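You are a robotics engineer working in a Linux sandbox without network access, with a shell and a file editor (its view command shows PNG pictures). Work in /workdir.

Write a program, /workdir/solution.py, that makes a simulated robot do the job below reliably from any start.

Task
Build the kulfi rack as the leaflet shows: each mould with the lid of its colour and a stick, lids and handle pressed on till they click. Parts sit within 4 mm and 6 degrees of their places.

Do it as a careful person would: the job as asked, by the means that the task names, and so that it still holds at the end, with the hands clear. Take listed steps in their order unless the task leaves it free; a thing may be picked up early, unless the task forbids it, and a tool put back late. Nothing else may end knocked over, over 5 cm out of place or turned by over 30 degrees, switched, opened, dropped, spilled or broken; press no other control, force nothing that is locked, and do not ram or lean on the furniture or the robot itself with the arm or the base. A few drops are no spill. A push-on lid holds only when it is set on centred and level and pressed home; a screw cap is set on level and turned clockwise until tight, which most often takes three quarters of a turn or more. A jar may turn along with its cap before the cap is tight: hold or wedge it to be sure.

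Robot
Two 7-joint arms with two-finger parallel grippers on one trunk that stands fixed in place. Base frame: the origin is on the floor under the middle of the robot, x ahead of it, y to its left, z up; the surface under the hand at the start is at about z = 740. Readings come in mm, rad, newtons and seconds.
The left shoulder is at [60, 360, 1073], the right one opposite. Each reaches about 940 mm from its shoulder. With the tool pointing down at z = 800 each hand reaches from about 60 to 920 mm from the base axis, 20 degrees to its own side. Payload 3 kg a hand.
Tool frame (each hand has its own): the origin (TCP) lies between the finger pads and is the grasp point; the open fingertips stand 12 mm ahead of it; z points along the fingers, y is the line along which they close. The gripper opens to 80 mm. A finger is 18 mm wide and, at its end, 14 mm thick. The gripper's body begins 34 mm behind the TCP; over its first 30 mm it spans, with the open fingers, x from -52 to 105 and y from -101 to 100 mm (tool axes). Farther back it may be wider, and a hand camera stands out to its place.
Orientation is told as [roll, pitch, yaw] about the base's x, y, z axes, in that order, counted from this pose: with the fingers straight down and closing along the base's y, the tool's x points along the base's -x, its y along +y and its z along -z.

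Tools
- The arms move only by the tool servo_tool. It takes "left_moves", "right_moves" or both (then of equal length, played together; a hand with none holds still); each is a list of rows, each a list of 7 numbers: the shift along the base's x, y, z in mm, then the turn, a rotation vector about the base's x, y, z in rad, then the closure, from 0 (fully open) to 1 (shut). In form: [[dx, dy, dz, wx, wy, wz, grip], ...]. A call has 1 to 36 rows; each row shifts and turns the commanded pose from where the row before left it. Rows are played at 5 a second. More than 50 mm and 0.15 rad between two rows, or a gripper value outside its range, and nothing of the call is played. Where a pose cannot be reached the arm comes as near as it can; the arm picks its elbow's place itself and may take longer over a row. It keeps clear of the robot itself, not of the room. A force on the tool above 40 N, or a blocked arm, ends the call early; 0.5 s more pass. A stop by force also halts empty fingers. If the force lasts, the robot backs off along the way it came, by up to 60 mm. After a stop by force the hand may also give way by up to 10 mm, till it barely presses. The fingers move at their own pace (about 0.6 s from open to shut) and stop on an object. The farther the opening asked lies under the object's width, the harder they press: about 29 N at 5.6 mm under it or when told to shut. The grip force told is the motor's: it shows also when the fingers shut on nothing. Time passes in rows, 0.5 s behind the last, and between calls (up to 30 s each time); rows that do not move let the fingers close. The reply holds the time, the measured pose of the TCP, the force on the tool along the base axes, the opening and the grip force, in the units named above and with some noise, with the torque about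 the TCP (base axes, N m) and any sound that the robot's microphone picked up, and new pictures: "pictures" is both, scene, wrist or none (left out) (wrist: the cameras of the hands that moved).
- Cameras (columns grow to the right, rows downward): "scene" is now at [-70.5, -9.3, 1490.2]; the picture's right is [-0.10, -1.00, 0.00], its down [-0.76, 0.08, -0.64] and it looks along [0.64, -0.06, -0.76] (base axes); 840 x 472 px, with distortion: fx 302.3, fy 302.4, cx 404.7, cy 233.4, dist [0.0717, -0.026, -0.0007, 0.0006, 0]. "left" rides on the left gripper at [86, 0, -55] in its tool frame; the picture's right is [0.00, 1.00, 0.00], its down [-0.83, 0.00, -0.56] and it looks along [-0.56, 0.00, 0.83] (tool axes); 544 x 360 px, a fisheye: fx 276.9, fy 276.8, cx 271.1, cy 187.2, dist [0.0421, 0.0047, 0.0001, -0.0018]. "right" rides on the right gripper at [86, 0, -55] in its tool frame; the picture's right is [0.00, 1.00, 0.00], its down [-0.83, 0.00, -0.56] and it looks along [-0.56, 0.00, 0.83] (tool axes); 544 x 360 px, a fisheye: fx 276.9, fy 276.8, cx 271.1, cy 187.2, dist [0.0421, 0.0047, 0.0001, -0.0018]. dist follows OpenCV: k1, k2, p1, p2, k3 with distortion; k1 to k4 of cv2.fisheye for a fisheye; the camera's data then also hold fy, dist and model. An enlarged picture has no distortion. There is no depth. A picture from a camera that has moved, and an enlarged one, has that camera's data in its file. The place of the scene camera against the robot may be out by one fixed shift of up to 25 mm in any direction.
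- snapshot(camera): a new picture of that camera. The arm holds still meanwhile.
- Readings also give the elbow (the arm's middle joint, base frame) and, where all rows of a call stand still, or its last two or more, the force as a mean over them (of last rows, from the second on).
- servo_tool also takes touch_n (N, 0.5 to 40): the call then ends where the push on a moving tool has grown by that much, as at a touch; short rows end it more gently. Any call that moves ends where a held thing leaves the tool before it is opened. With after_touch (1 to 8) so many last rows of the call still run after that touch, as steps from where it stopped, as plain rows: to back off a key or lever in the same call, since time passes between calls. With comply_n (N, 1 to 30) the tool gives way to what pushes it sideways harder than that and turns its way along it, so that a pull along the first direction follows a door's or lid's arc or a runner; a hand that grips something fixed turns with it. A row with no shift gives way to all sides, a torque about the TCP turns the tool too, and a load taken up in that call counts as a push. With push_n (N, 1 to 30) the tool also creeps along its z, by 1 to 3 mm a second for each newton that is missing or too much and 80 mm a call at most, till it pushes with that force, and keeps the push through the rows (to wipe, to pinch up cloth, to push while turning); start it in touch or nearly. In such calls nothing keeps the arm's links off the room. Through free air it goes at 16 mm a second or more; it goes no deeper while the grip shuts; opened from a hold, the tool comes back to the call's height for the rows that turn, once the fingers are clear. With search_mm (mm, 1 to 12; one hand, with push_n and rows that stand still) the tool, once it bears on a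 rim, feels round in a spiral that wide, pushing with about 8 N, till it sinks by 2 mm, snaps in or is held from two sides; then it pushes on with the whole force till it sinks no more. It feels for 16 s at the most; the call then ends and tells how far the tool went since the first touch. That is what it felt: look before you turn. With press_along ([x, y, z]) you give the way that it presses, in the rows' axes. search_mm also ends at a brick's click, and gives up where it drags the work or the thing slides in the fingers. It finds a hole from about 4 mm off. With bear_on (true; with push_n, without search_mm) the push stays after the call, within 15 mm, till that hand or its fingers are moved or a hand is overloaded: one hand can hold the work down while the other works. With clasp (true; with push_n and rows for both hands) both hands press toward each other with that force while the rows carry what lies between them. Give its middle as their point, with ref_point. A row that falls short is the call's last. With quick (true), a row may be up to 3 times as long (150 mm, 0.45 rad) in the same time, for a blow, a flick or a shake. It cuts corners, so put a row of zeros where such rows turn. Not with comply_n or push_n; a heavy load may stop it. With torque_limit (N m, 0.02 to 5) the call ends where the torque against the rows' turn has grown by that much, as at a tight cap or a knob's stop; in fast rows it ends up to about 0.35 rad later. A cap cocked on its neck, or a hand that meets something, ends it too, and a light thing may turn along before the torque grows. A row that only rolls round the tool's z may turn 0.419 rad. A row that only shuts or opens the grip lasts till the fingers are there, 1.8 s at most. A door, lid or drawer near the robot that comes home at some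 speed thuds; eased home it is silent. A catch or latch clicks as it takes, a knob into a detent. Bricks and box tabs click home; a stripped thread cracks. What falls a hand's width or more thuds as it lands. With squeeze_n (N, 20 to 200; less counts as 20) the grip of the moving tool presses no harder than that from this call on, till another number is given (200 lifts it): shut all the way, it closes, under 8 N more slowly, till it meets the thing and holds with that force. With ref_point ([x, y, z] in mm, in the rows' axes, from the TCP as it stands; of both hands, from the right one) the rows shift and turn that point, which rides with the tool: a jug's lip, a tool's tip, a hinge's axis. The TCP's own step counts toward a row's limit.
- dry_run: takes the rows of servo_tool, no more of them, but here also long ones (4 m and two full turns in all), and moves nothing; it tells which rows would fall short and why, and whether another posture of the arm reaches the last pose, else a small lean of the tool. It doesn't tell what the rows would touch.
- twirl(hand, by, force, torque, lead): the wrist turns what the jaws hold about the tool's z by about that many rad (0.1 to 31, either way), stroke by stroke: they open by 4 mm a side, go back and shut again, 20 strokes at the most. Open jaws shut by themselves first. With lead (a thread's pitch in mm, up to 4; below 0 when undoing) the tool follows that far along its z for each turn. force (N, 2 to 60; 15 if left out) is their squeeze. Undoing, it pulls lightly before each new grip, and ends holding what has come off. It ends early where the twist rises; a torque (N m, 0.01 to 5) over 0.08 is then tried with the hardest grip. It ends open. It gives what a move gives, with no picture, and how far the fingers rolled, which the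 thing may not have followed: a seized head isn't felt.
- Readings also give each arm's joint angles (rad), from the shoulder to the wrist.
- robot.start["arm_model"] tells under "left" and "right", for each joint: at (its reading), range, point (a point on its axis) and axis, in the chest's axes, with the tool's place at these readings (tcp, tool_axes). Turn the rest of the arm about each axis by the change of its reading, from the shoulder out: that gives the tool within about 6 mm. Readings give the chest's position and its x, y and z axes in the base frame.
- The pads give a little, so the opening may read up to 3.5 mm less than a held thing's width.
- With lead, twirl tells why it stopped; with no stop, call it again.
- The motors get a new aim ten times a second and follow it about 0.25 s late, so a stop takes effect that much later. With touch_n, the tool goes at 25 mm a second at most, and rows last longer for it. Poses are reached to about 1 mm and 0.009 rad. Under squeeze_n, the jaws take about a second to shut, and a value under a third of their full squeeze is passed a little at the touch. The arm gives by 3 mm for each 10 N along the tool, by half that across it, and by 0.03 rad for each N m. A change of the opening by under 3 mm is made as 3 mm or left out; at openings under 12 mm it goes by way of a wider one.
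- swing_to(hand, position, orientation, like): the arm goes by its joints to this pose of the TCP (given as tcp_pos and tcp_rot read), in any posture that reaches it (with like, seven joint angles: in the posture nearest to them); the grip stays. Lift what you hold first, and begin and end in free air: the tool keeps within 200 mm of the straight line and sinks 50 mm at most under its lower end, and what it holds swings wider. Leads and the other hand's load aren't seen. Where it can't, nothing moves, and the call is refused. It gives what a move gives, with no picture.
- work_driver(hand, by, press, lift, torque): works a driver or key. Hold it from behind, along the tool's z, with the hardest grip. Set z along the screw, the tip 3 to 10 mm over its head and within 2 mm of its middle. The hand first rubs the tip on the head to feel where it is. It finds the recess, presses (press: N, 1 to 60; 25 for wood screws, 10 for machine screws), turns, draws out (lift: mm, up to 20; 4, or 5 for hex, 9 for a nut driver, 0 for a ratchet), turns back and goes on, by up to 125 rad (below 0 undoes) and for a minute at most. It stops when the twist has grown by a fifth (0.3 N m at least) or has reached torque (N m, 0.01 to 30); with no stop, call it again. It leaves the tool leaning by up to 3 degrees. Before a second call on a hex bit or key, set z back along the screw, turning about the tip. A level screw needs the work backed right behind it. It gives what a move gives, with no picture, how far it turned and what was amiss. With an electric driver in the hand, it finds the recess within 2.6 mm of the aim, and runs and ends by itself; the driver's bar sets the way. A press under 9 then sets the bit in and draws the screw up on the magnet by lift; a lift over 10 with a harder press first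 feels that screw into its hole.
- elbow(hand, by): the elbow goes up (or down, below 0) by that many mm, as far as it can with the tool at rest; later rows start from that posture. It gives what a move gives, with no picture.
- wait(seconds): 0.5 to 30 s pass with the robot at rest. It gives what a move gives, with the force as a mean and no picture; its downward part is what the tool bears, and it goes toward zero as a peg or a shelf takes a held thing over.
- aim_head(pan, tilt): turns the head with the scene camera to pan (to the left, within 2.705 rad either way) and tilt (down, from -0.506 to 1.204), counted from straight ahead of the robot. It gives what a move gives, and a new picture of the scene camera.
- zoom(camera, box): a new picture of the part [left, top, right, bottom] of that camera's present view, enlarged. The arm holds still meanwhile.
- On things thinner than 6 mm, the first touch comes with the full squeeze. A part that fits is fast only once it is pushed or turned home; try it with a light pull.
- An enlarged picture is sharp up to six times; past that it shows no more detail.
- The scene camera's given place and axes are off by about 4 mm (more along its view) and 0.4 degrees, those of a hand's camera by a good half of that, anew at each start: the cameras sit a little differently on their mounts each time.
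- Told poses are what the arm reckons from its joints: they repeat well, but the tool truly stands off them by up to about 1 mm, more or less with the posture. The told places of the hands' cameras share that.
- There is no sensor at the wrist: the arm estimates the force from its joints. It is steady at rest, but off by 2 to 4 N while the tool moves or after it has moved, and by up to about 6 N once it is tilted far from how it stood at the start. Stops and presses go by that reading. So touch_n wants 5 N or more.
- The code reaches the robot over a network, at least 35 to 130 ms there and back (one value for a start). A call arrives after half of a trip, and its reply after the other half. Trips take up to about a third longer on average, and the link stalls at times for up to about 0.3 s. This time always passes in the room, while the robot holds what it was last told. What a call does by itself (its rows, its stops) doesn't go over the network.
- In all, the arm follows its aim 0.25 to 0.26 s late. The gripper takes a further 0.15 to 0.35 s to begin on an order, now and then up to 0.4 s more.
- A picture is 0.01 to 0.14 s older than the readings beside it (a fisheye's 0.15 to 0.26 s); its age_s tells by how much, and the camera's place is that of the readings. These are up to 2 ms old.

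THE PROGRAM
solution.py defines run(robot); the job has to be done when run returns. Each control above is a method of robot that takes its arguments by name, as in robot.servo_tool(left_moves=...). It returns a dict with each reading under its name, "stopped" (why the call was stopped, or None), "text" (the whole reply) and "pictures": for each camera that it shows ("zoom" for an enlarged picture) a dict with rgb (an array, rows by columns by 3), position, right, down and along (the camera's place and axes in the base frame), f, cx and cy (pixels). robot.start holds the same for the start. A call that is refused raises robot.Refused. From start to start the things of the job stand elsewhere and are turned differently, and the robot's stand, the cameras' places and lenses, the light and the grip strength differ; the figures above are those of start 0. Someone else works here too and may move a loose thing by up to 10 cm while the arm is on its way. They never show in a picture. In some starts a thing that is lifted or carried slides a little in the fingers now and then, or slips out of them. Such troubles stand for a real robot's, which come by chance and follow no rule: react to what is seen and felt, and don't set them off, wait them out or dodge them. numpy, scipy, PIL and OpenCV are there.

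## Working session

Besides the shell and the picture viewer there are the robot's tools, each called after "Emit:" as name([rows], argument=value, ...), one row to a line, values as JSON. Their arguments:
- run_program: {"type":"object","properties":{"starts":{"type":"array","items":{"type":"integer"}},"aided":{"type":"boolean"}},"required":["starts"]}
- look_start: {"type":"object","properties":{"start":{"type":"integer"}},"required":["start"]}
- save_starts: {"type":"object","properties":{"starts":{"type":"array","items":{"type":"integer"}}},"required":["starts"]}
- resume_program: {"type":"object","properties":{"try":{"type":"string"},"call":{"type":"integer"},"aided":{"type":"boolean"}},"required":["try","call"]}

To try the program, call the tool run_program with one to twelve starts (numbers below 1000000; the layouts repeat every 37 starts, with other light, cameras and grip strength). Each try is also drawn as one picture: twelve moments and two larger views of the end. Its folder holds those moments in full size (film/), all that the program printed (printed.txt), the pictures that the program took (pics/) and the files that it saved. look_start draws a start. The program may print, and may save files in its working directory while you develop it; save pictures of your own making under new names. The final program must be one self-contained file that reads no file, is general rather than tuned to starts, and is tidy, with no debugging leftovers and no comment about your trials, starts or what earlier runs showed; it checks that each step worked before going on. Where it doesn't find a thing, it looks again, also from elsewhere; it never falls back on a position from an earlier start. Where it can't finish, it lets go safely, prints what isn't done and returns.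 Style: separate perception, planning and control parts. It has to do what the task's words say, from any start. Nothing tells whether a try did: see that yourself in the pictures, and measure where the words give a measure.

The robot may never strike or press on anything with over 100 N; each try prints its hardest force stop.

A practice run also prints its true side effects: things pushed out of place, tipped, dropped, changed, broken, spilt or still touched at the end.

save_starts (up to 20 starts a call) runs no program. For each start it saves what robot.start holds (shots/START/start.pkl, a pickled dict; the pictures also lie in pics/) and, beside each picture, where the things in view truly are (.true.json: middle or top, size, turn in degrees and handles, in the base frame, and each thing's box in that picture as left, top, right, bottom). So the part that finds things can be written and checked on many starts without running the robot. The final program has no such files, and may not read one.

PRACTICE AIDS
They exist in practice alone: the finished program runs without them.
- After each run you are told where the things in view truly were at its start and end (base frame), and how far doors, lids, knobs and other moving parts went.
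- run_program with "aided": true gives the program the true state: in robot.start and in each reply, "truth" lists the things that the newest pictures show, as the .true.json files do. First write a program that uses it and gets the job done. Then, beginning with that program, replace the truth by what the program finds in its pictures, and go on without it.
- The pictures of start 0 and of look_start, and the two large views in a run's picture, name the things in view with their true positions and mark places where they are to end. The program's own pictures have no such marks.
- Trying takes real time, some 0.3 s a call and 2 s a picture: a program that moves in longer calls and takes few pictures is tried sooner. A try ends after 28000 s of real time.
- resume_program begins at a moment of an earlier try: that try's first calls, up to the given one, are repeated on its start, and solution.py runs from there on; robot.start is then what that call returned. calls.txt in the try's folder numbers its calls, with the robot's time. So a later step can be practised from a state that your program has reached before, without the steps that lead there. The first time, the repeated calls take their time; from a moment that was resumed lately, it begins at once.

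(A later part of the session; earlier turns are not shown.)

```bash
cd /workdir && cat src/a_geometry.py src/b_fit.py
```

```text
"""Builds the kulfi rack: posts, deck, moulds, lids, sticks and handle, in the leaflet's order.

The file has these parts: geometry (shapes of the parts and of the hand), perception (finding and
measuring parts in pictures), planning (choosing arm, grip and way), control (moving the arms),
keeping track of the things (where to look, and when), handling parts, and the job itself.
Lengths are in mm and angles in rad; poses are 4 x 4 matrices.
"""
import contextlib
import copy
import functools
import heapq
import itertools
from collections import Counter
from dataclasses import dataclass, replace

import cv2
import numpy as np
from scipy import ndimage
from scipy.optimize import least_squares
from scipy.spatial import ConvexHull, cKDTree
from scipy.spatial.transform import Rotation

# ======================================================================================
# Geometry
# ======================================================================================

TABLE = 740.0
UP = np.array([0.0, 0.0, 1.0])
DEG = np.pi / 180


def make_pose(position=(0, 0, 0), turn=(0, 0, 0)):
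    """The pose with this position and this rotation vector."""
    pose = np.eye(4)
    pose[:3, :3] = Rotation.from_rotvec(turn).as_matrix()
    pose[:3, 3] = position
    return pose


def upright(x, y, z, yaw=0.0):
    return make_pose((x, y, z), (0, 0, yaw))


def shifted(pose, shift):
    return make_pose(shift) @ pose


def raised(pose, height):
    return shifted(pose, height * UP)


def facing_away(pose):
    """The pose of a symmetric long part in which its y points away from the robot."""
    return pose if pose[:2, 1] @ pose[:2, 3] > 0 else pose @ upright(0, 0, 0, np.pi)


def carry(pose, points):
    """Points given in the frame of a pose, as seen from outside."""
    return np.asarray(points, float) @ pose[:3, :3].T + pose[:3, 3]


def inside_frame(pose, points):
    """Points given from outside, as seen in the frame of a pose."""
    return (np.asarray(points, float) - pose[:3, 3]) @ pose[:3, :3]


def yaw_of(pose):
    return np.arctan2(pose[1, 0], pose[0, 0])


def lean_of(pose):
    return np.arccos(np.clip(pose[2, 2], -1, 1))


def wrap(angle):
    return (angle + np.pi) % (2 * np.pi) - np.pi


def unit(vectors):
    return vectors / (np.linalg.norm(vectors, axis=-1, keepdims=True) + 1e-9)


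def dot(first, second):
    return (first * second).sum(-1)


def spread(xs, ys, zs):
    return np.array(list(itertools.product(xs, ys, zs)), float)


def circle(radius, z, spacing, centre=(0, 0)):
    """Points and tangents round a level circle."""
    a = np.linspace(0, 2 * np.pi, max(14, int(2 * np.pi * radius / spacing)), endpoint=False)
    points = np.c_[centre[0] + radius * np.cos(a), centre[1] + radius * np.sin(a), a * 0 + z]
    return points, np.c_[-np.sin(a), np.cos(a), a * 0]


def segment(start, end, spacing):
    """Points and tangents along a straight line, without its ends."""
    start, along = np.asarray(start, float), np.subtract(end, start)
    count = max(2, int(np.linalg.norm(along) / spacing))
    steps = (np.arange(count)[:, None] + 0.5) / count
    return start + steps * along, np.tile(unit(along), (count, 1))


class Lathe:
    """A solid of revolution. Wall and bore are lists of (z, radius); rims show as edges."""

    def __init__(self, wall, rims=(), bore=None, at=(0, 0, 0), turn=(0, 0, 0), outline=True):
        self.wall, self.rims, self.outline = np.array(wall, float), rims, outline
        self.bore = None if bore is None else np.array(bore, float)
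        self.pose = make_pose(at, turn)

    def curves(self, eye, spacing):
        found = [circle(r, z, spacing) for z, r in self.rims]
        bearing, distance = np.arctan2(eye[1], eye[0]), np.hypot(eye[0], eye[1]) + 1e-6
        for (z0, r0), (z1, r1) in zip(self.wall, self.wall[1:]):
            if not self.outline or z1 - z0 < 4:
                continue
            cosine = (r0 + (r1 - r0) * (eye[2] - z0) / (z1 - z0)) / distance
            if abs(cosine) < 0.95:
                for a in bearing + np.array([-1, 1]) * np.arccos(cosine):
                    c, s = np.cos(a), np.sin(a)
                    found.append(segment((r0 * c, r0 * s, z0), (r1 * c, r1 * s, z1), spacing))
        return found

    def contains(self, points):
        radius, z = np.hypot(points[..., 0], points[..., 1]), points[..., 2]
        within = (z > self.wall[0, 0] + 0.1) & (z < self.wall[-1, 0] - 0.1)
        within &= radius < np.interp(z, *self.wall.T) - 0.1
        if self.bore is not None:
            within &= radius > np.interp(z, *self.bore.T) + 0.1
        return within

    def balls(self):
        low, high = self.wall[0, 0], self.wall[-1, 0]
        levels = np.linspace(low + 1, high - 1, int((high - low) / 9) + 2)
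        found = []
        for z, r in zip(levels, np.interp(levels, *self.wall.T)):
            if r < 5:
                found.append([[0, 0, z, r]])
            else:
                ring = circle(r - 1, z, 9)[0][::1 if r > 10 else 2]
                found.append(np.c_[ring, np.ones(len(ring))])
        return np.vstack(found)


class Plate:
    """A flat box from z = 0 up. Holes are (x, radius) along its middle line."""

    def __init__(self, size, corner=0, holes=(), at=(0, 0, 0), turn=(0, 0, 0), underside=True):
        self.half, self.top = np.array(size[:2]) / 2, size[2]
        self.levels = (0, self.top) if underside else (self.top,)
        self.corner, self.holes, self.pose = corner, holes, make_pose(at, turn)

    def curves(self, eye, spacing):
        (a, b), c = self.half, self.corner
        found = []
        for z in self.levels:
            found += [circle(r, z, spacing, (x, 0)) for x, r in self.holes]
            for s in (-1, 1):
                found.append(segment((c - a, s * b, z), (a - c, s * b, z), 2 * spacing))
                found.append(segment((s * a, c - b, z), (s * a, b - c, z), spacing))
        return found

    def contains(self, points):
        x, y, z = np.moveaxis(points, -1, 0)
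        within = (abs(x) < self.half[0] - 0.1) & (abs(y) < self.half[1] - 0.1)
        within &= (z > 0.1) & (z < self.top - 0.1)
        for centre, radius in self.holes:
            within &= np.hypot(x - centre, y) > radius + 0.1
        return within

    def balls(self):
        spacing = np.clip(self.half[1] / 8, 9, 30)
        x, y = np.meshgrid(*[np.linspace(-h, h, int(2 * h / spacing) + 2) for h in self.half])
        top = np.c_[x.ravel(), y.ravel(), np.full(x.size, self.top - 0.5)]
        return np.c_[top, np.full(x.size, 0.5)][self.contains(top * (0.99, 0.99, 1))]


class Shape:
    """A part made of solids. Its edges are sampled at the given spacing."""

    def __init__(self, solids, spacing):
        self.solids, self.spacing = solids, spacing
        clouds = [(solid.pose, solid.balls()) for solid in solids]
        self.balls = np.vstack([np.c_[carry(pose, b[:, :3]), b[:, 3]] for pose, b in clouds])
        self.middle = (self.balls[:, :3].min(0) + self.balls[:, :3].max(0)) / 2
        self.radius = np.linalg.norm(self.balls[:, :3] - self.middle, axis=1).max() + 5
        self.round = len(solids) == 1 and isinstance(solids[0], Lathe)

    def edges(self, eye):
        """Points and tangents of the edges as seen from the eye, hidden ones included."""
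        points, tangents = [], []
        for solid in self.solids:
            for along, tangent in solid.curves(inside_frame(solid.pose, eye), self.spacing):
                points.append(carry(solid.pose, along))
                tangents.append(tangent @ solid.pose[:3, :3].T)
        return np.vstack(points), np.vstack(tangents)

    def contains(self, points):
        return np.any([s.contains(inside_frame(s.pose, points)) for s in self.solids], axis=0)


PIN_PLACES = (-122.0, 122.0)
MOULD_PLACES = {"orange": -81.0, "green": -27.0, "pink": 27.0, "purple": 81.0}
POST_STANDS = spread((-36, 36), [0], [8])
STICK_STANDS = spread((-54, -18, 18, 54), [40], [8])
DECK_STAND, HANDLE_STAND = (0, 0, 20), (0, 45.5, 9)
BAR_HEIGHT = 103.5
LEAFLET_LEAN = 29 * DEG

BASE = Shape(
    [Plate((275.7, 83.8, 9), corner=14, at=(0, 0, 0.8))]
    + [Lathe([(10, 11), (26.2, 11)], [(26.2, 11), (26.2, 7.8), (24.5, 6.4)], at=(x, 0, 0),
             bore=[(24.5, 6.4), (26.2, 7.8)]) for x in PIN_PLACES], 2.5)
POST = Shape([Lathe([(0, 4.8), (1.5, 6), (17, 6), (17.01, 8.9), (48.2, 8.9), (48.21, 4), (64, 4),
                     (68, 1.5)], [(1.2, 5.7), (17, 8.9), (48.2, 8.9)])], 1.5)
DECK = Shape([Plate((272.3, 54, 4.7), at=(0, 0, 0.3), holes=[(x, 4.8) for x in PIN_PLACES]
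                    + [(x, 19.5) for x in MOULD_PLACES.values()])], 3)
MOULD = Shape([Lathe(
    [(0, 14.2), (58.2, 18.9), (58.3, 19.55), (75.1, 21), (75.2, 20.3), (85.2, 21.05)],
    [(0.7, 14.25), (58.3, 19.55), (75.1, 21), (85.2, 21.05), (85.2, 20.15), (77.7, 20.1)],
    bore=[(77.2, -1), (77.3, 20.15), (85.2, 20.15)])], 2.5)
LID = Shape([Lathe([(0, 24), (11, 24), (11.01, 7.5), (19, 7.5)],
                   [(0, 24), (11, 24), (19, 7.5), (17, 3)], bore=[(17, 3), (19, 5)])], 2)
STICK = Shape([Lathe([(0, 1.6), (1.5, 2.5), (123.5, 2.5), (125, 1.6)], [(0, 1.6), (125, 1.6)])], 3)
HANDLE = Shape(
    [Lathe([(0, 8.9), (22, 8.9), (22.01, 3), (92, 3)], [(0, 8.9), (22, 8.9)], at=(x, 0, 0))
     for x in PIN_PLACES]
    + [Lathe([(0, 7.8), (42, 7.8), (45, 5.8), (45.01, 3), (115, 3)], [(45, 5.8), (45, 3.05)],
             at=(0, 0, BAR_HEIGHT), turn=(0, side * np.pi / 2, 0)) for side in (-1, 1)], 2.5)
HOLDER = Shape(
    [Plate((150, 76, 8), corner=8, at=(0, 19, 0))]
    + [Lathe([(0, 8), (35, 8)], [(35, 8)], at=stand) for stand in STICK_STANDS]
    + [Lathe([(0, 10), (10, 10)], [(10, 10)], at=stand) for stand in POST_STANDS], 3)
TRAY = Shape(
    [Plate((278, 90, 8), corner=6, at=(0, 18, 0))]
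    + [Plate((8, 58, 12), at=(x, 1, 8)) for x in (-54, 54)]
    + [Lathe([(8, 4), (21, 4)], [(21, 4)], at=(x, HANDLE_STAND[1], 0)) for x in PIN_PLACES], 3)
LEAFLET = Shape([Plate((420, 300, 8), turn=(np.pi / 2 - LEAFLET_LEAN, 0, 0), underside=False,
                       at=carry(make_pose(turn=(-LEAFLET_LEAN, 0, 0)), (0, 8, 150)))], 8)
LEAFLET_PROP = Shape([Plate((420, 265, 2), at=(0, 165, 131), turn=(-1.43, 0, 0))], 50)


@dataclass(eq=False)
class Thing:
    """Something on the table, with the pose where it was last seen.

    The carrier is the thing that it sits in. If it is missing, lost_at tells where to look first.
    """
    name: str
    shape: Shape
    pose: np.ndarray
    colour: str = ""
    carrier: "Thing" = None
    lost_at: np.ndarray = None

    @property
    def middle(self):
        return carry(self.pose, self.shape.middle)

    @property
    def points(self):
        return carry(self.pose, self.shape.balls[:, :3])

    @property
    def lost(self):
        return self.lost_at is not None or (self.carrier is not None and self.carrier.lost)

    @property
    def is_loose(self):
        """Whether it stands by itself and belongs to what may be moved."""
        return self.carrier is None and self.shape not in (TRAY, LEAFLET, LEAFLET_PROP)

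    def miss(self):
        """Takes note that it is not where it was; what it sits in may have been moved."""
        for thing in filter(None, (self, self.carrier)):
            thing.lost_at = thing.middle

    def is_at(self, pose):
        """Whether this pose is its own, as nearly as a picture tells."""
        off = carry(pose, self.shape.middle) - self.middle
        axes = abs(dot(pose[:3, :3].T, self.pose[:3, :3].T))[[2] if self.shape.round else [0, 2]]
        return np.hypot(*off[:2]) < 7.5 and abs(off[2]) < 4.5 and axes.min() > np.cos(6 * DEG)

    def balls(self):
        return np.c_[self.points, self.shape.balls[:, 3]]

    def contains(self, points):
        near = np.linalg.norm(points - self.middle, axis=-1) < self.shape.radius
        near[near] = self.shape.contains(inside_frame(self.pose, points[near]))
        return near


class World:
    """The things on the table, the part of it that belongs to the job, and the wall behind it.

    The wall's pose has its z pointing into the room.
    """

    def __init__(self):
        self.things = []
        self.borders = None
        self.wall = make_pose((0, 0, -1000))

    def add(self, *fields, **more):
        self.things.append(Thing(*fields, **more))
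        return self.things[-1]

    def all_of(self, shape, colour=""):
        return [thing for thing in self.things if thing.shape is shape and thing.colour == colour]

    def others(self, *left_out):
        return [thing for thing in self.things if thing not in left_out]

    def riders(self, carrier):
        return [thing for thing in self.things if thing.carrier is carrier]

    def blockers(self, *left_out):
        """The things that may hide something from a camera."""
        return [thing for thing in self.others(*left_out)
                if not thing.lost and thing.shape is not LEAFLET_PROP]

    def loose_near(self, places, *left_out):
        return [thing for thing in self.others(*left_out) if thing.is_loose
                and np.linalg.norm((thing.middle - places)[:, :2], axis=1).min() < 110]

    def assembly(self, carrier):
        """A thing and all that sits in it, as one thing."""
        if not self.riders(carrier):
            return carrier
        solids = list(carrier.shape.solids)
        for rider in self.riders(carrier):
            for solid in map(copy.copy, rider.shape.solids if rider.lost_at is None else ()):
                solid.pose = np.linalg.inv(carrier.pose) @ rider.pose @ solid.pose
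                solids.append(solid)
        return replace(carrier, shape=Shape(solids, carrier.shape.spacing))

    def move(self, thing, pose):
        """Takes note of where a thing was seen; what sits in it goes along."""
        for rider in self.riders(thing):
            rider.pose = pose @ np.linalg.inv(thing.pose) @ rider.pose
        thing.pose, thing.lost_at = pose, None

    def shift(self, by):
        for thing in self.things:
            thing.pose = shifted(thing.pose, by)
        self.borders[:, 2] -= self.borders[:, :2] @ by[:2]
        self.wall = shifted(self.wall, by)

    def mark_out(self):
        """Takes the ground that the job's things stand on as the place where it may work."""
        points = np.vstack([thing.points for thing in self.blockers()])
        self.borders = ConvexHull(points[points[:, 2] < TABLE + 30, :2]).equations

    def overhang(self, points):
        """How far each point lies outside that place."""
        return (points[..., :2] @ self.borders[:, :2].T + self.borders[:, 2]).max(-1)

    def grid(self, centre, spacing):
        """Points all over that place and round it, the nearest to the centre first."""
        steps = spacing * np.arange(-5, 6)
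        points = spread(steps, steps, [0]) + centre
        points = points[self.overhang(points) < 0.7 * spacing]
        return points[np.argsort(np.linalg.norm(points - centre, axis=1))]


# The hand as boxes in the tool frame, each given by two corners.
< truncated lines 370-382 >
...([one, other])


def box_distance(boxes, points):
    """Distance of each point from the nearest box; below zero inside."""
    over = abs(points[..., None, :] - boxes.mean(1)) - (boxes[:, 1] - boxes[:, 0]) / 2
    return (np.linalg.norm(np.maximum(over, 0), axis=-1) + np.minimum(over.max(-1), 0)).min(-1)


@dataclass
class Fingers:
    """The fingers of a hand, as something that hides parts from a camera."""
    pose: np.ndarray
    gap: float

    def contains(self, points):
        near = np.linalg.norm(points - self.pose[:3, 3], axis=-1) < 80
        local = inside_frame(self.pose, points[near])
        near[near] = box_distance(finger_boxes(self.gap), local) < 0
        return near


# ======================================================================================
# Perception: measuring a part by its edges
# ======================================================================================

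# Colours as (middle and half width of the hue in degrees), saturation range, value range.
PAINTS = {
    "orange": ((30, 16), (0.64, 2), (0.3, 2)), "green": ((103, 52), (0.26, 2), (0.18, 2)),
    "pink": ((347, 24), (0.17, 0.66), (0.35, 2)), "purple": ((285, 36), (0.2, 2), (0.15, 2)),
    "red": ((2, 13), (0.58, 2), (0.25, 2)), "pale": ((0, 999), (-1, 0.27), (0.36, 2)),
    "black": ((0, 999), (-1, 2), (-1, 0.25)), "straw": ((38, 22), (0.25, 0.75), (0.25, 2))}
DIRECTIONS = 12
RAY_STEPS = np.r_[np.geomspace(0.4, 20, 20), np.arange(24, 330, 4.0)]


class View:
    """A picture, the camera that took it and the fingers before that camera.

    The correction mends the told pose of the camera.
    """

    def __init__(self, picture, correction=np.eye(4), fingers=()):
        self.picture, self.fingers = picture, fingers
        self.rgb = np.asarray(picture["rgb"], np.float32)
        self.told = make_pose(picture["position"])
        axes = np.array([picture[axis] for axis in ("right", "down", "along")]).T
        self.told[:3, :3] = Rotation.from_matrix(axes).as_matrix()
        self.pose = self.told @ correction
        self._evidence, self._smooth, self._paint = {}, {}, {}

    @property
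    def eye(self):
        return self.pose[:3, 3]

    def project(self, points):
        picture, model = self.picture, self.picture.get("model")
        x, y, z = np.moveaxis(inside_frame(self.pose, points), -1, 0)
        z = np.maximum(z, 1.0)
        x, y = x / z, y / z
        if model == "fisheye":
            radius = np.hypot(x, y) + 1e-9
            angle = np.arctan(radius)
            gain = angle * np.polyval([*picture["dist"][::-1], 1], angle ** 2) / radius
            x, y = x * gain, y * gain
        elif model is not None:
            k1, k2, p1, p2, k3 = picture["dist"]
            r2 = np.minimum(x * x + y * y, 3.0)
            gain = 1 + k1 * r2 + k2 * r2 ** 2 + k3 * r2 ** 3
            x, y = (x * gain + 2 * p1 * x * y + p2 * (r2 + 2 * x * x),
                    y * gain + p1 * (r2 + 2 * y * y) + 2 * p2 * x * y)
        return np.stack([picture["f"] * x + picture["cx"] - 0.5,
                         picture.get("fy", picture["f"]) * y + picture["cy"] - 0.5], -1)

    def shows(self, pixels, border=3):
        height, width = self.rgb.shape[:2]
        return ((pixels >= border) & (pixels < (width - border, height - border))).all(-1)

    def scale(self, points):
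        """Pixels per mm at these points."""
        return self.picture["f"] / np.linalg.norm(points - self.eye, axis=-1)

    def rays_from(self, points):
        """Points along the way from each of these points to the camera."""
        lengths = np.linalg.norm(self.eye - points, axis=1, keepdims=True)
        shares = np.minimum(RAY_STEPS[RAY_STEPS < lengths.max()] / lengths, 1)
        return points[:, None] + shares[..., None] * (self.eye - points)[:, None]

    def smooth(self, sigma):
        if sigma not in self._smooth:
            self._smooth[sigma] = cv2.GaussianBlur(self.rgb, (0, 0), sigma)
        return self._smooth[sigma]

    def paint(self, name):
        """A map, from 0 to 1, of how well each pixel has the named colour."""
        if name not in self._paint:
            hsv = cv2.cvtColor(self.smooth(0.8) / 255, cv2.COLOR_RGB2HSV)
            hue, saturation, value = cv2.split(hsv)
            (middle, width), *bands = PAINTS[name]
            share = np.clip((width - abs((hue - middle + 180) % 360 - 180)) / 8 + 0.5, 0, 1)
            for channel, (low, high) in zip((saturation, value), bands):
                share *= np.clip(np.minimum(channel - low, high - channel) / 0.1 + 0.5, 0, 1)
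            if name == "straw":
                share *= self.thin_lines()
            self._paint[name] = share
        return self._paint[name]

    def thin_lines(self):
        """A map, from 0 to 1, of the thin things that are brighter than what lies round them."""
        green = self.smooth(0.8)[..., 1]
        size = 2 * int(5 * self.picture["f"] / (self.eye[2] - TABLE)) + 3
        ground = cv2.morphologyEx(green, cv2.MORPH_OPEN, np.ones((size, size), np.uint8))
        return np.clip(((green + 1) / (ground + 1) - 1.04) / 0.12, 0, 1)

    def evidence(self, shrink):
        """For each direction a map, from 0 to 1, of how clearly an edge faces that way."""
        if shrink not in self._evidence:
            small = cv2.resize(self.rgb, None, fx=1 / shrink, fy=1 / shrink,
                               interpolation=cv2.INTER_AREA)
            gy, gx = np.gradient(cv2.GaussianBlur(small, (0, 0), 0.8), axis=(0, 1))
            xx, xy, yy = (gx * gx).sum(-1), (gx * gy).sum(-1), (gy * gy).sum(-1)
            maps = []
            for a in np.arange(DIRECTIONS) * np.pi / DIRECTIONS:
                c, s = float(np.cos(a)), float(np.sin(a))
                across = np.maximum(c * c * xx + 2 * c * s * xy + s * s * yy, 0)
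                maps.append(across / (across + 6 * (xx + yy - across) + 60))
            self._evidence[shrink] = np.array(maps)
        return self._evidence[shrink]


def visible_edges(view, thing, others):
    """Those edge points of a thing that the view shows, with their normals in the picture."""
    points, tangents = thing.shape.edges(inside_frame(thing.pose, view.eye))
    world = carry(thing.pose, points)
    pixels = view.project(world)
    along = unit(view.project(carry(thing.pose, points + 0.2 * tangents)) - pixels)
    rays = view.rays_from(world)
    seen = view.shows(pixels)
    for blocker in [thing, *others, *view.fingers]:
        seen[seen] = ~blocker.contains(rays[seen]).any(1)
    return points[seen], along[seen] @ np.array([[0, 1.0], [-1, 0]])


@dataclass
class Matches:
    """Edge points of a shape, and where a view shows an edge next to each of them."""
    view: View
    points: np.ndarray
    normals: np.ndarray
    pixels: np.ndarray
    weights: np.ndarray
    scale: np.ndarray

    def misses(self, pose):
        """How far, in mm, each point lies beside its edge if the shape has this pose."""
        off = self.view.project(carry(pose, self.points)) - self.pixels
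        return (off * self.normals).sum(1) / self.scale

    def extent(self, spacing):
        """How many points there are, if those that crowd together in the view count as one."""
        apart = np.linalg.norm(self.pixels[:, None] - self.pixels, axis=-1) / self.scale / spacing
        return np.sum(1 / np.exp(-apart ** 2).sum(1))


def match_edges(view, pose, points, normals, reach):
    """Looks for the nearest clear edge within reach (mm) across each edge point."""
    world = carry(pose, points)
    pixels, scale = view.project(world), view.scale(world)
    span = max(2.5, reach * np.median(scale))
    offsets = np.linspace(-1.5 * span, 1.5 * span, 2 * int(min(3 * span, 24)) + 1)
    step = offsets[1] - offsets[0]
    image = view.smooth(0.8 if step < 0.9 else 1.5)
    beside = normals[:, ::-1] * (1, -1)
    profiles = 0
    for side in (-1.5, 0, 1.5):
        grid = (pixels + side * beside)[:, None] + offsets[:, None] * normals[:, None]
        profiles += cv2.remap(image, grid.astype(np.float32), None, cv2.INTER_CUBIC,
                              borderMode=cv2.BORDER_REPLICATE) / 3
    slope = np.linalg.norm(np.gradient(profiles, step, axis=1), axis=2)
    before, here, after = slope[:, :-2], slope[:, 1:-1], slope[:, 2:]
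    merit = ((here >= before) & (here > after)) * np.sqrt(here)
    merit *= np.exp(-(offsets[1:-1] / span) ** 2)
    best = np.arange(len(points)), merit.argmax(1)
    bend = np.minimum(before[best] - 2 * here[best] + after[best], -1e-6)
    offset = offsets[1:-1][best[1]] + step * np.clip((before[best] - after[best]) / bend / 2, -1, 1)
    weights = (merit[best] > 0) * here[best] ** 2 / (here[best] ** 2 + 3.5 ** 2)
    return Matches(view, points, normals, pixels + offset[:, None] * normals, weights, scale)


def solve(residuals, sigmas, start, tolerance):
    """The parameters that make the residuals small, outliers aside, and stay near zero."""
    sigmas = np.asarray(sigmas, float)

    def robust(scaled):
        misses, weights = residuals(scaled * sigmas)
        damped = misses / np.sqrt(1 + (misses / tolerance) ** 2)
        return np.r_[weights * damped / 0.7, scaled]

    return least_squares(robust, start / sigmas, method="lm", max_nfev=120).x * sigmas


@dataclass
class Freedom:
    """How a thing may lie off its assumed pose: shifts along and turns about a frame's axes.

    The whole of each range is searched; each sigma tells how far off it is expected to be.
    """
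    frame: np.ndarray
    ranges: tuple
    sigmas: tuple

    def move(self, pose, by):
        return self.frame @ make_pose(by[:3], by[3:]) @ np.linalg.inv(self.frame) @ pose


@dataclass
class Fit:
    """A pose for a thing. The quality is the share of its edges that were found there.

    The extent tells how much of the pictures these edges take up.
    """
    pose: np.ndarray
    quality: float = 0.0
    extent: float = 0.0

    @property
    def support(self):
        """How much more edge it explains than chance would."""
        return (self.quality - 0.25) * self.extent


def edge_evidence(view, world, normals, step):
    """For each of many placings of the edge points, the evidence for them in a view."""
    shrink = max(1, round(0.7 * step * float(view.scale(world[len(world) // 2, 0]))))
    maps = view.evidence(shrink)
    cells = np.rint((view.project(world) + 0.5) / shrink - 0.5).astype(int)
    cells = np.clip(cells, 0, (maps.shape[2] - 1, maps.shape[1] - 1))
    facing = np.rint(np.arctan2(normals[:, 1], normals[:, 0]) / np.pi * DIRECTIONS).astype(int)
    return maps[facing % DIRECTIONS, cells[..., 1], cells[..., 0]]


def scan(views, thing, freedom, edges, count):
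    """Tries the whole range of the freedom coarsely; gives the best few offsets, and the step."""
    to_frame = np.linalg.inv(freedom.frame) @ thing.pose
    local = carry(to_frame, np.vstack([points for points, _ in edges]))
    ranges = np.array(freedom.ranges, float)
    levers = np.r_[1, 1, 1, [np.linalg.norm(np.cross(a, local), axis=1).mean() for a in np.eye(3)]]
    step = max(0.8, 1 / min(float(view.scale(thing.middle)) for view in views))
    while np.prod(2 * np.ceil(ranges * levers / step) + 1) > 16000:
        step *= 1.15
    counts = np.ceil(ranges * levers / step).astype(int)
    axes = [np.linspace(-r, r, 2 * n + 1) for r, n in zip(ranges, counts)]
    offsets = np.stack(np.meshgrid(*axes, indexing="ij"), -1).reshape(-1, 6)
    turns = Rotation.from_rotvec(offsets[:, 3:]).as_matrix().transpose(0, 2, 1)
    some, evidence = slice(None, None, max(1, len(local) // 130)), []
    for view, (points, normals) in zip(views, edges):
        if len(points):
            moved = carry(to_frame, points[some]) @ turns + offsets[:, None, :3]
            evidence.append(edge_evidence(view, carry(freedom.frame, moved), normals[some], step))
    score = np.hstack(evidence).mean(1) - 0.01 * ((offsets / freedom.sigmas) ** 2).sum(1)
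    grid = score.reshape(2 * counts + 1)
    peaks = np.flatnonzero(grid == ndimage.maximum_filter(grid, np.where(counts > 0, 5, 1)))
    return offsets[peaks[np.argsort(-score[peaks])[:count]]], step


def refine(views, thing, freedom, others, offset, step):
    """Draws a thing onto the edges near it; gives its offset and the fit."""
    for turn, reach in enumerate((2 * step, 1.4 * step, step, 0.6, 0.5)):
        pose = freedom.move(thing.pose, offset)
        if turn % 2 == 0:
            edges = [visible_edges(view, replace(thing, pose=pose), others) for view in views]
        matches = [match_edges(view, pose, points, normals, reach)
                   for view, (points, normals) in zip(views, edges) if len(points) > 5]
        if not matches:
            return offset, Fit(pose)
        weights = np.concatenate([match.weights for match in matches])
        tolerance = max(0.5 * reach, 0.7 / np.median(matches[0].scale))

        def residuals(by):
            moved = freedom.move(thing.pose, by)
            return np.concatenate([match.misses(moved) for match in matches]), weights

        offset = solve(residuals, freedom.sigmas, offset, tolerance)
    quality = np.mean(weights * np.exp(-0.5 * (residuals(offset)[0] / tolerance) ** 2))
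    extent = sum(match.extent(thing.shape.spacing) for match in matches)
    return offset, Fit(freedom.move(thing.pose, offset), quality, extent)


def measure(views, thing, freedom, others=(), tries=3):
    """Fits a thing to the views, in which the other things may hide some of it."""
    edges = [visible_edges(view, thing, others) for view in views]
    if max(len(points) for points, _ in edges) < 12:
        return Fit(thing.pose)
    starts, step = scan(views, thing, freedom, edges, tries)
    offsets, fits = zip(*[refine(views, thing, freedom, others, start, step) for start in starts])
    doubts = 0.01 * np.sum((np.array(offsets) / freedom.sigmas) ** 2, axis=1)
    supports = np.array([fit.support for fit in fits]) / max(1, *[fit.extent for fit in fits])
    return fits[np.argmax(supports - doubts)]


def calibrate(sightings, level):
    """The camera correction that makes all sightings of the deck agree, and the deck's pose.

    Each sighting is a view and the deck's pose as measured in it. The deck lies at that level.
    """
    ends = np.array([(x, 0, 5) for x in PIN_PLACES])
    seen = [inside_frame(view.pose, carry(pose, ends)) for view, pose in sightings]
    first = sightings[0][1]

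    def unpack(p):
        return (make_pose(p[:3], p[3:6]),
                upright(first[0, 3] + p[6], first[1, 3] + p[7], level, yaw_of(first) + p[8]))

    def residuals(p):
        correction, pose = unpack(p)
        misses = [carry(view.told @ correction, points) - carry(pose, ends)
                  for (view, _), points in zip(sightings, seen)]
        return np.ravel(misses), 1.4

    offset = np.zeros(9)
    for tolerance in (20.0, 1.5):
        offset = solve(residuals, (2, 2, 4, 0.004, 0.004, 0.004, 30, 30, 1), offset, tolerance)
    return unpack(offset)
```

Emit:
run_program(starts=[101])

```text
start 101: the program ran to its end; ended at 812 s after 412 calls; force stops 0; side effects: none; picture: runs/031_start101/film.png
truly, at the start (base frame, mm): kulfi rack base middle [736.0, 33.0, 753.0], turned 30.0 degrees; rack post middle [587.0, -116.0, 782.0], turned -130.0 degrees; rack post middle [541.0, -172.0, 782.0], turned -130.0 degrees; holed deck middle [587.0, 130.0, 762.0], turned -133.0 degrees; orange kulfi mould middle [728.0, 268.0, 782.0], turned -100.0 degrees; bamboo stick middle [629.0, -128.0, 810.0], turned -130.0 degrees; green kulfi mould middle [859.0, 313.0, 782.0], turned -69.0 degrees; bamboo stick middle [606.0, -156.0, 810.0], turned -130.0 degrees; pink kulfi mould middle [943.0, 241.0, 782.0], turned 45.0 degrees; bamboo stick middle [583.0, -184.0, 810.0], turned -130.0 degrees; purple kulfi mould middle [913.0, 149.0, 782.0], turned -15.0 degrees; bamboo stick middle [560.0, -211.0, 810.0], turned -130.0 degrees; orange mould lid middle [443.0, -29.0, 749.0], turned 166.0 degrees; green mould lid middle [399.0, -110.0, 749.0], turned -151.0 degrees; pink mould lid middle [673.0, -319.0, 749.0], turned -32.0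 degrees; purple mould lid middle [708.0, -195.0, 749.0], turned 37.0 degrees
truly, at the end (base frame, mm): kulfi rack base middle [736.0, 33.0, 753.0], turned 30.0 degrees; rack post middle [631.0, -28.0, 784.0], turned 51.0 degrees; rack post middle [841.0, 95.0, 784.0], turned -127.0 degrees; holed deck middle [736.0, 33.0, 800.0], turned 30.0 degrees; orange kulfi mould middle [807.0, 74.0, 792.0], turned -81.0 degrees; bamboo stick middle [808.0, 74.0, 817.0], turned -73.0 degrees; green kulfi mould middle [760.0, 46.0, 792.0], turned -71.0 degrees; bamboo stick middle [667.0, -7.0, 817.0], turned -126.0 degrees; pink kulfi mould middle [714.0, 20.0, 792.0], turned 122.0 degrees; bamboo stick middle [714.0, 20.0, 817.0], turned -127.0 degrees; purple kulfi mould middle [667.0, -7.0, 792.0], turned 60.0 degrees; bamboo stick middle [760.0, 46.0, 817.0], turned -124.0 degrees; orange mould lid middle [807.0, 74.0, 837.0], turned 170.0 degrees; green mould lid middle [760.0, 46.0, 837.0], turned -172.0 degrees; pink mould lid middle [714.0, 20.0, 837.0], turned -23.0 degrees; purple mould lid middle [667.0, -7.0, 837.0], turned 22.0 degrees
The rack is built.
```

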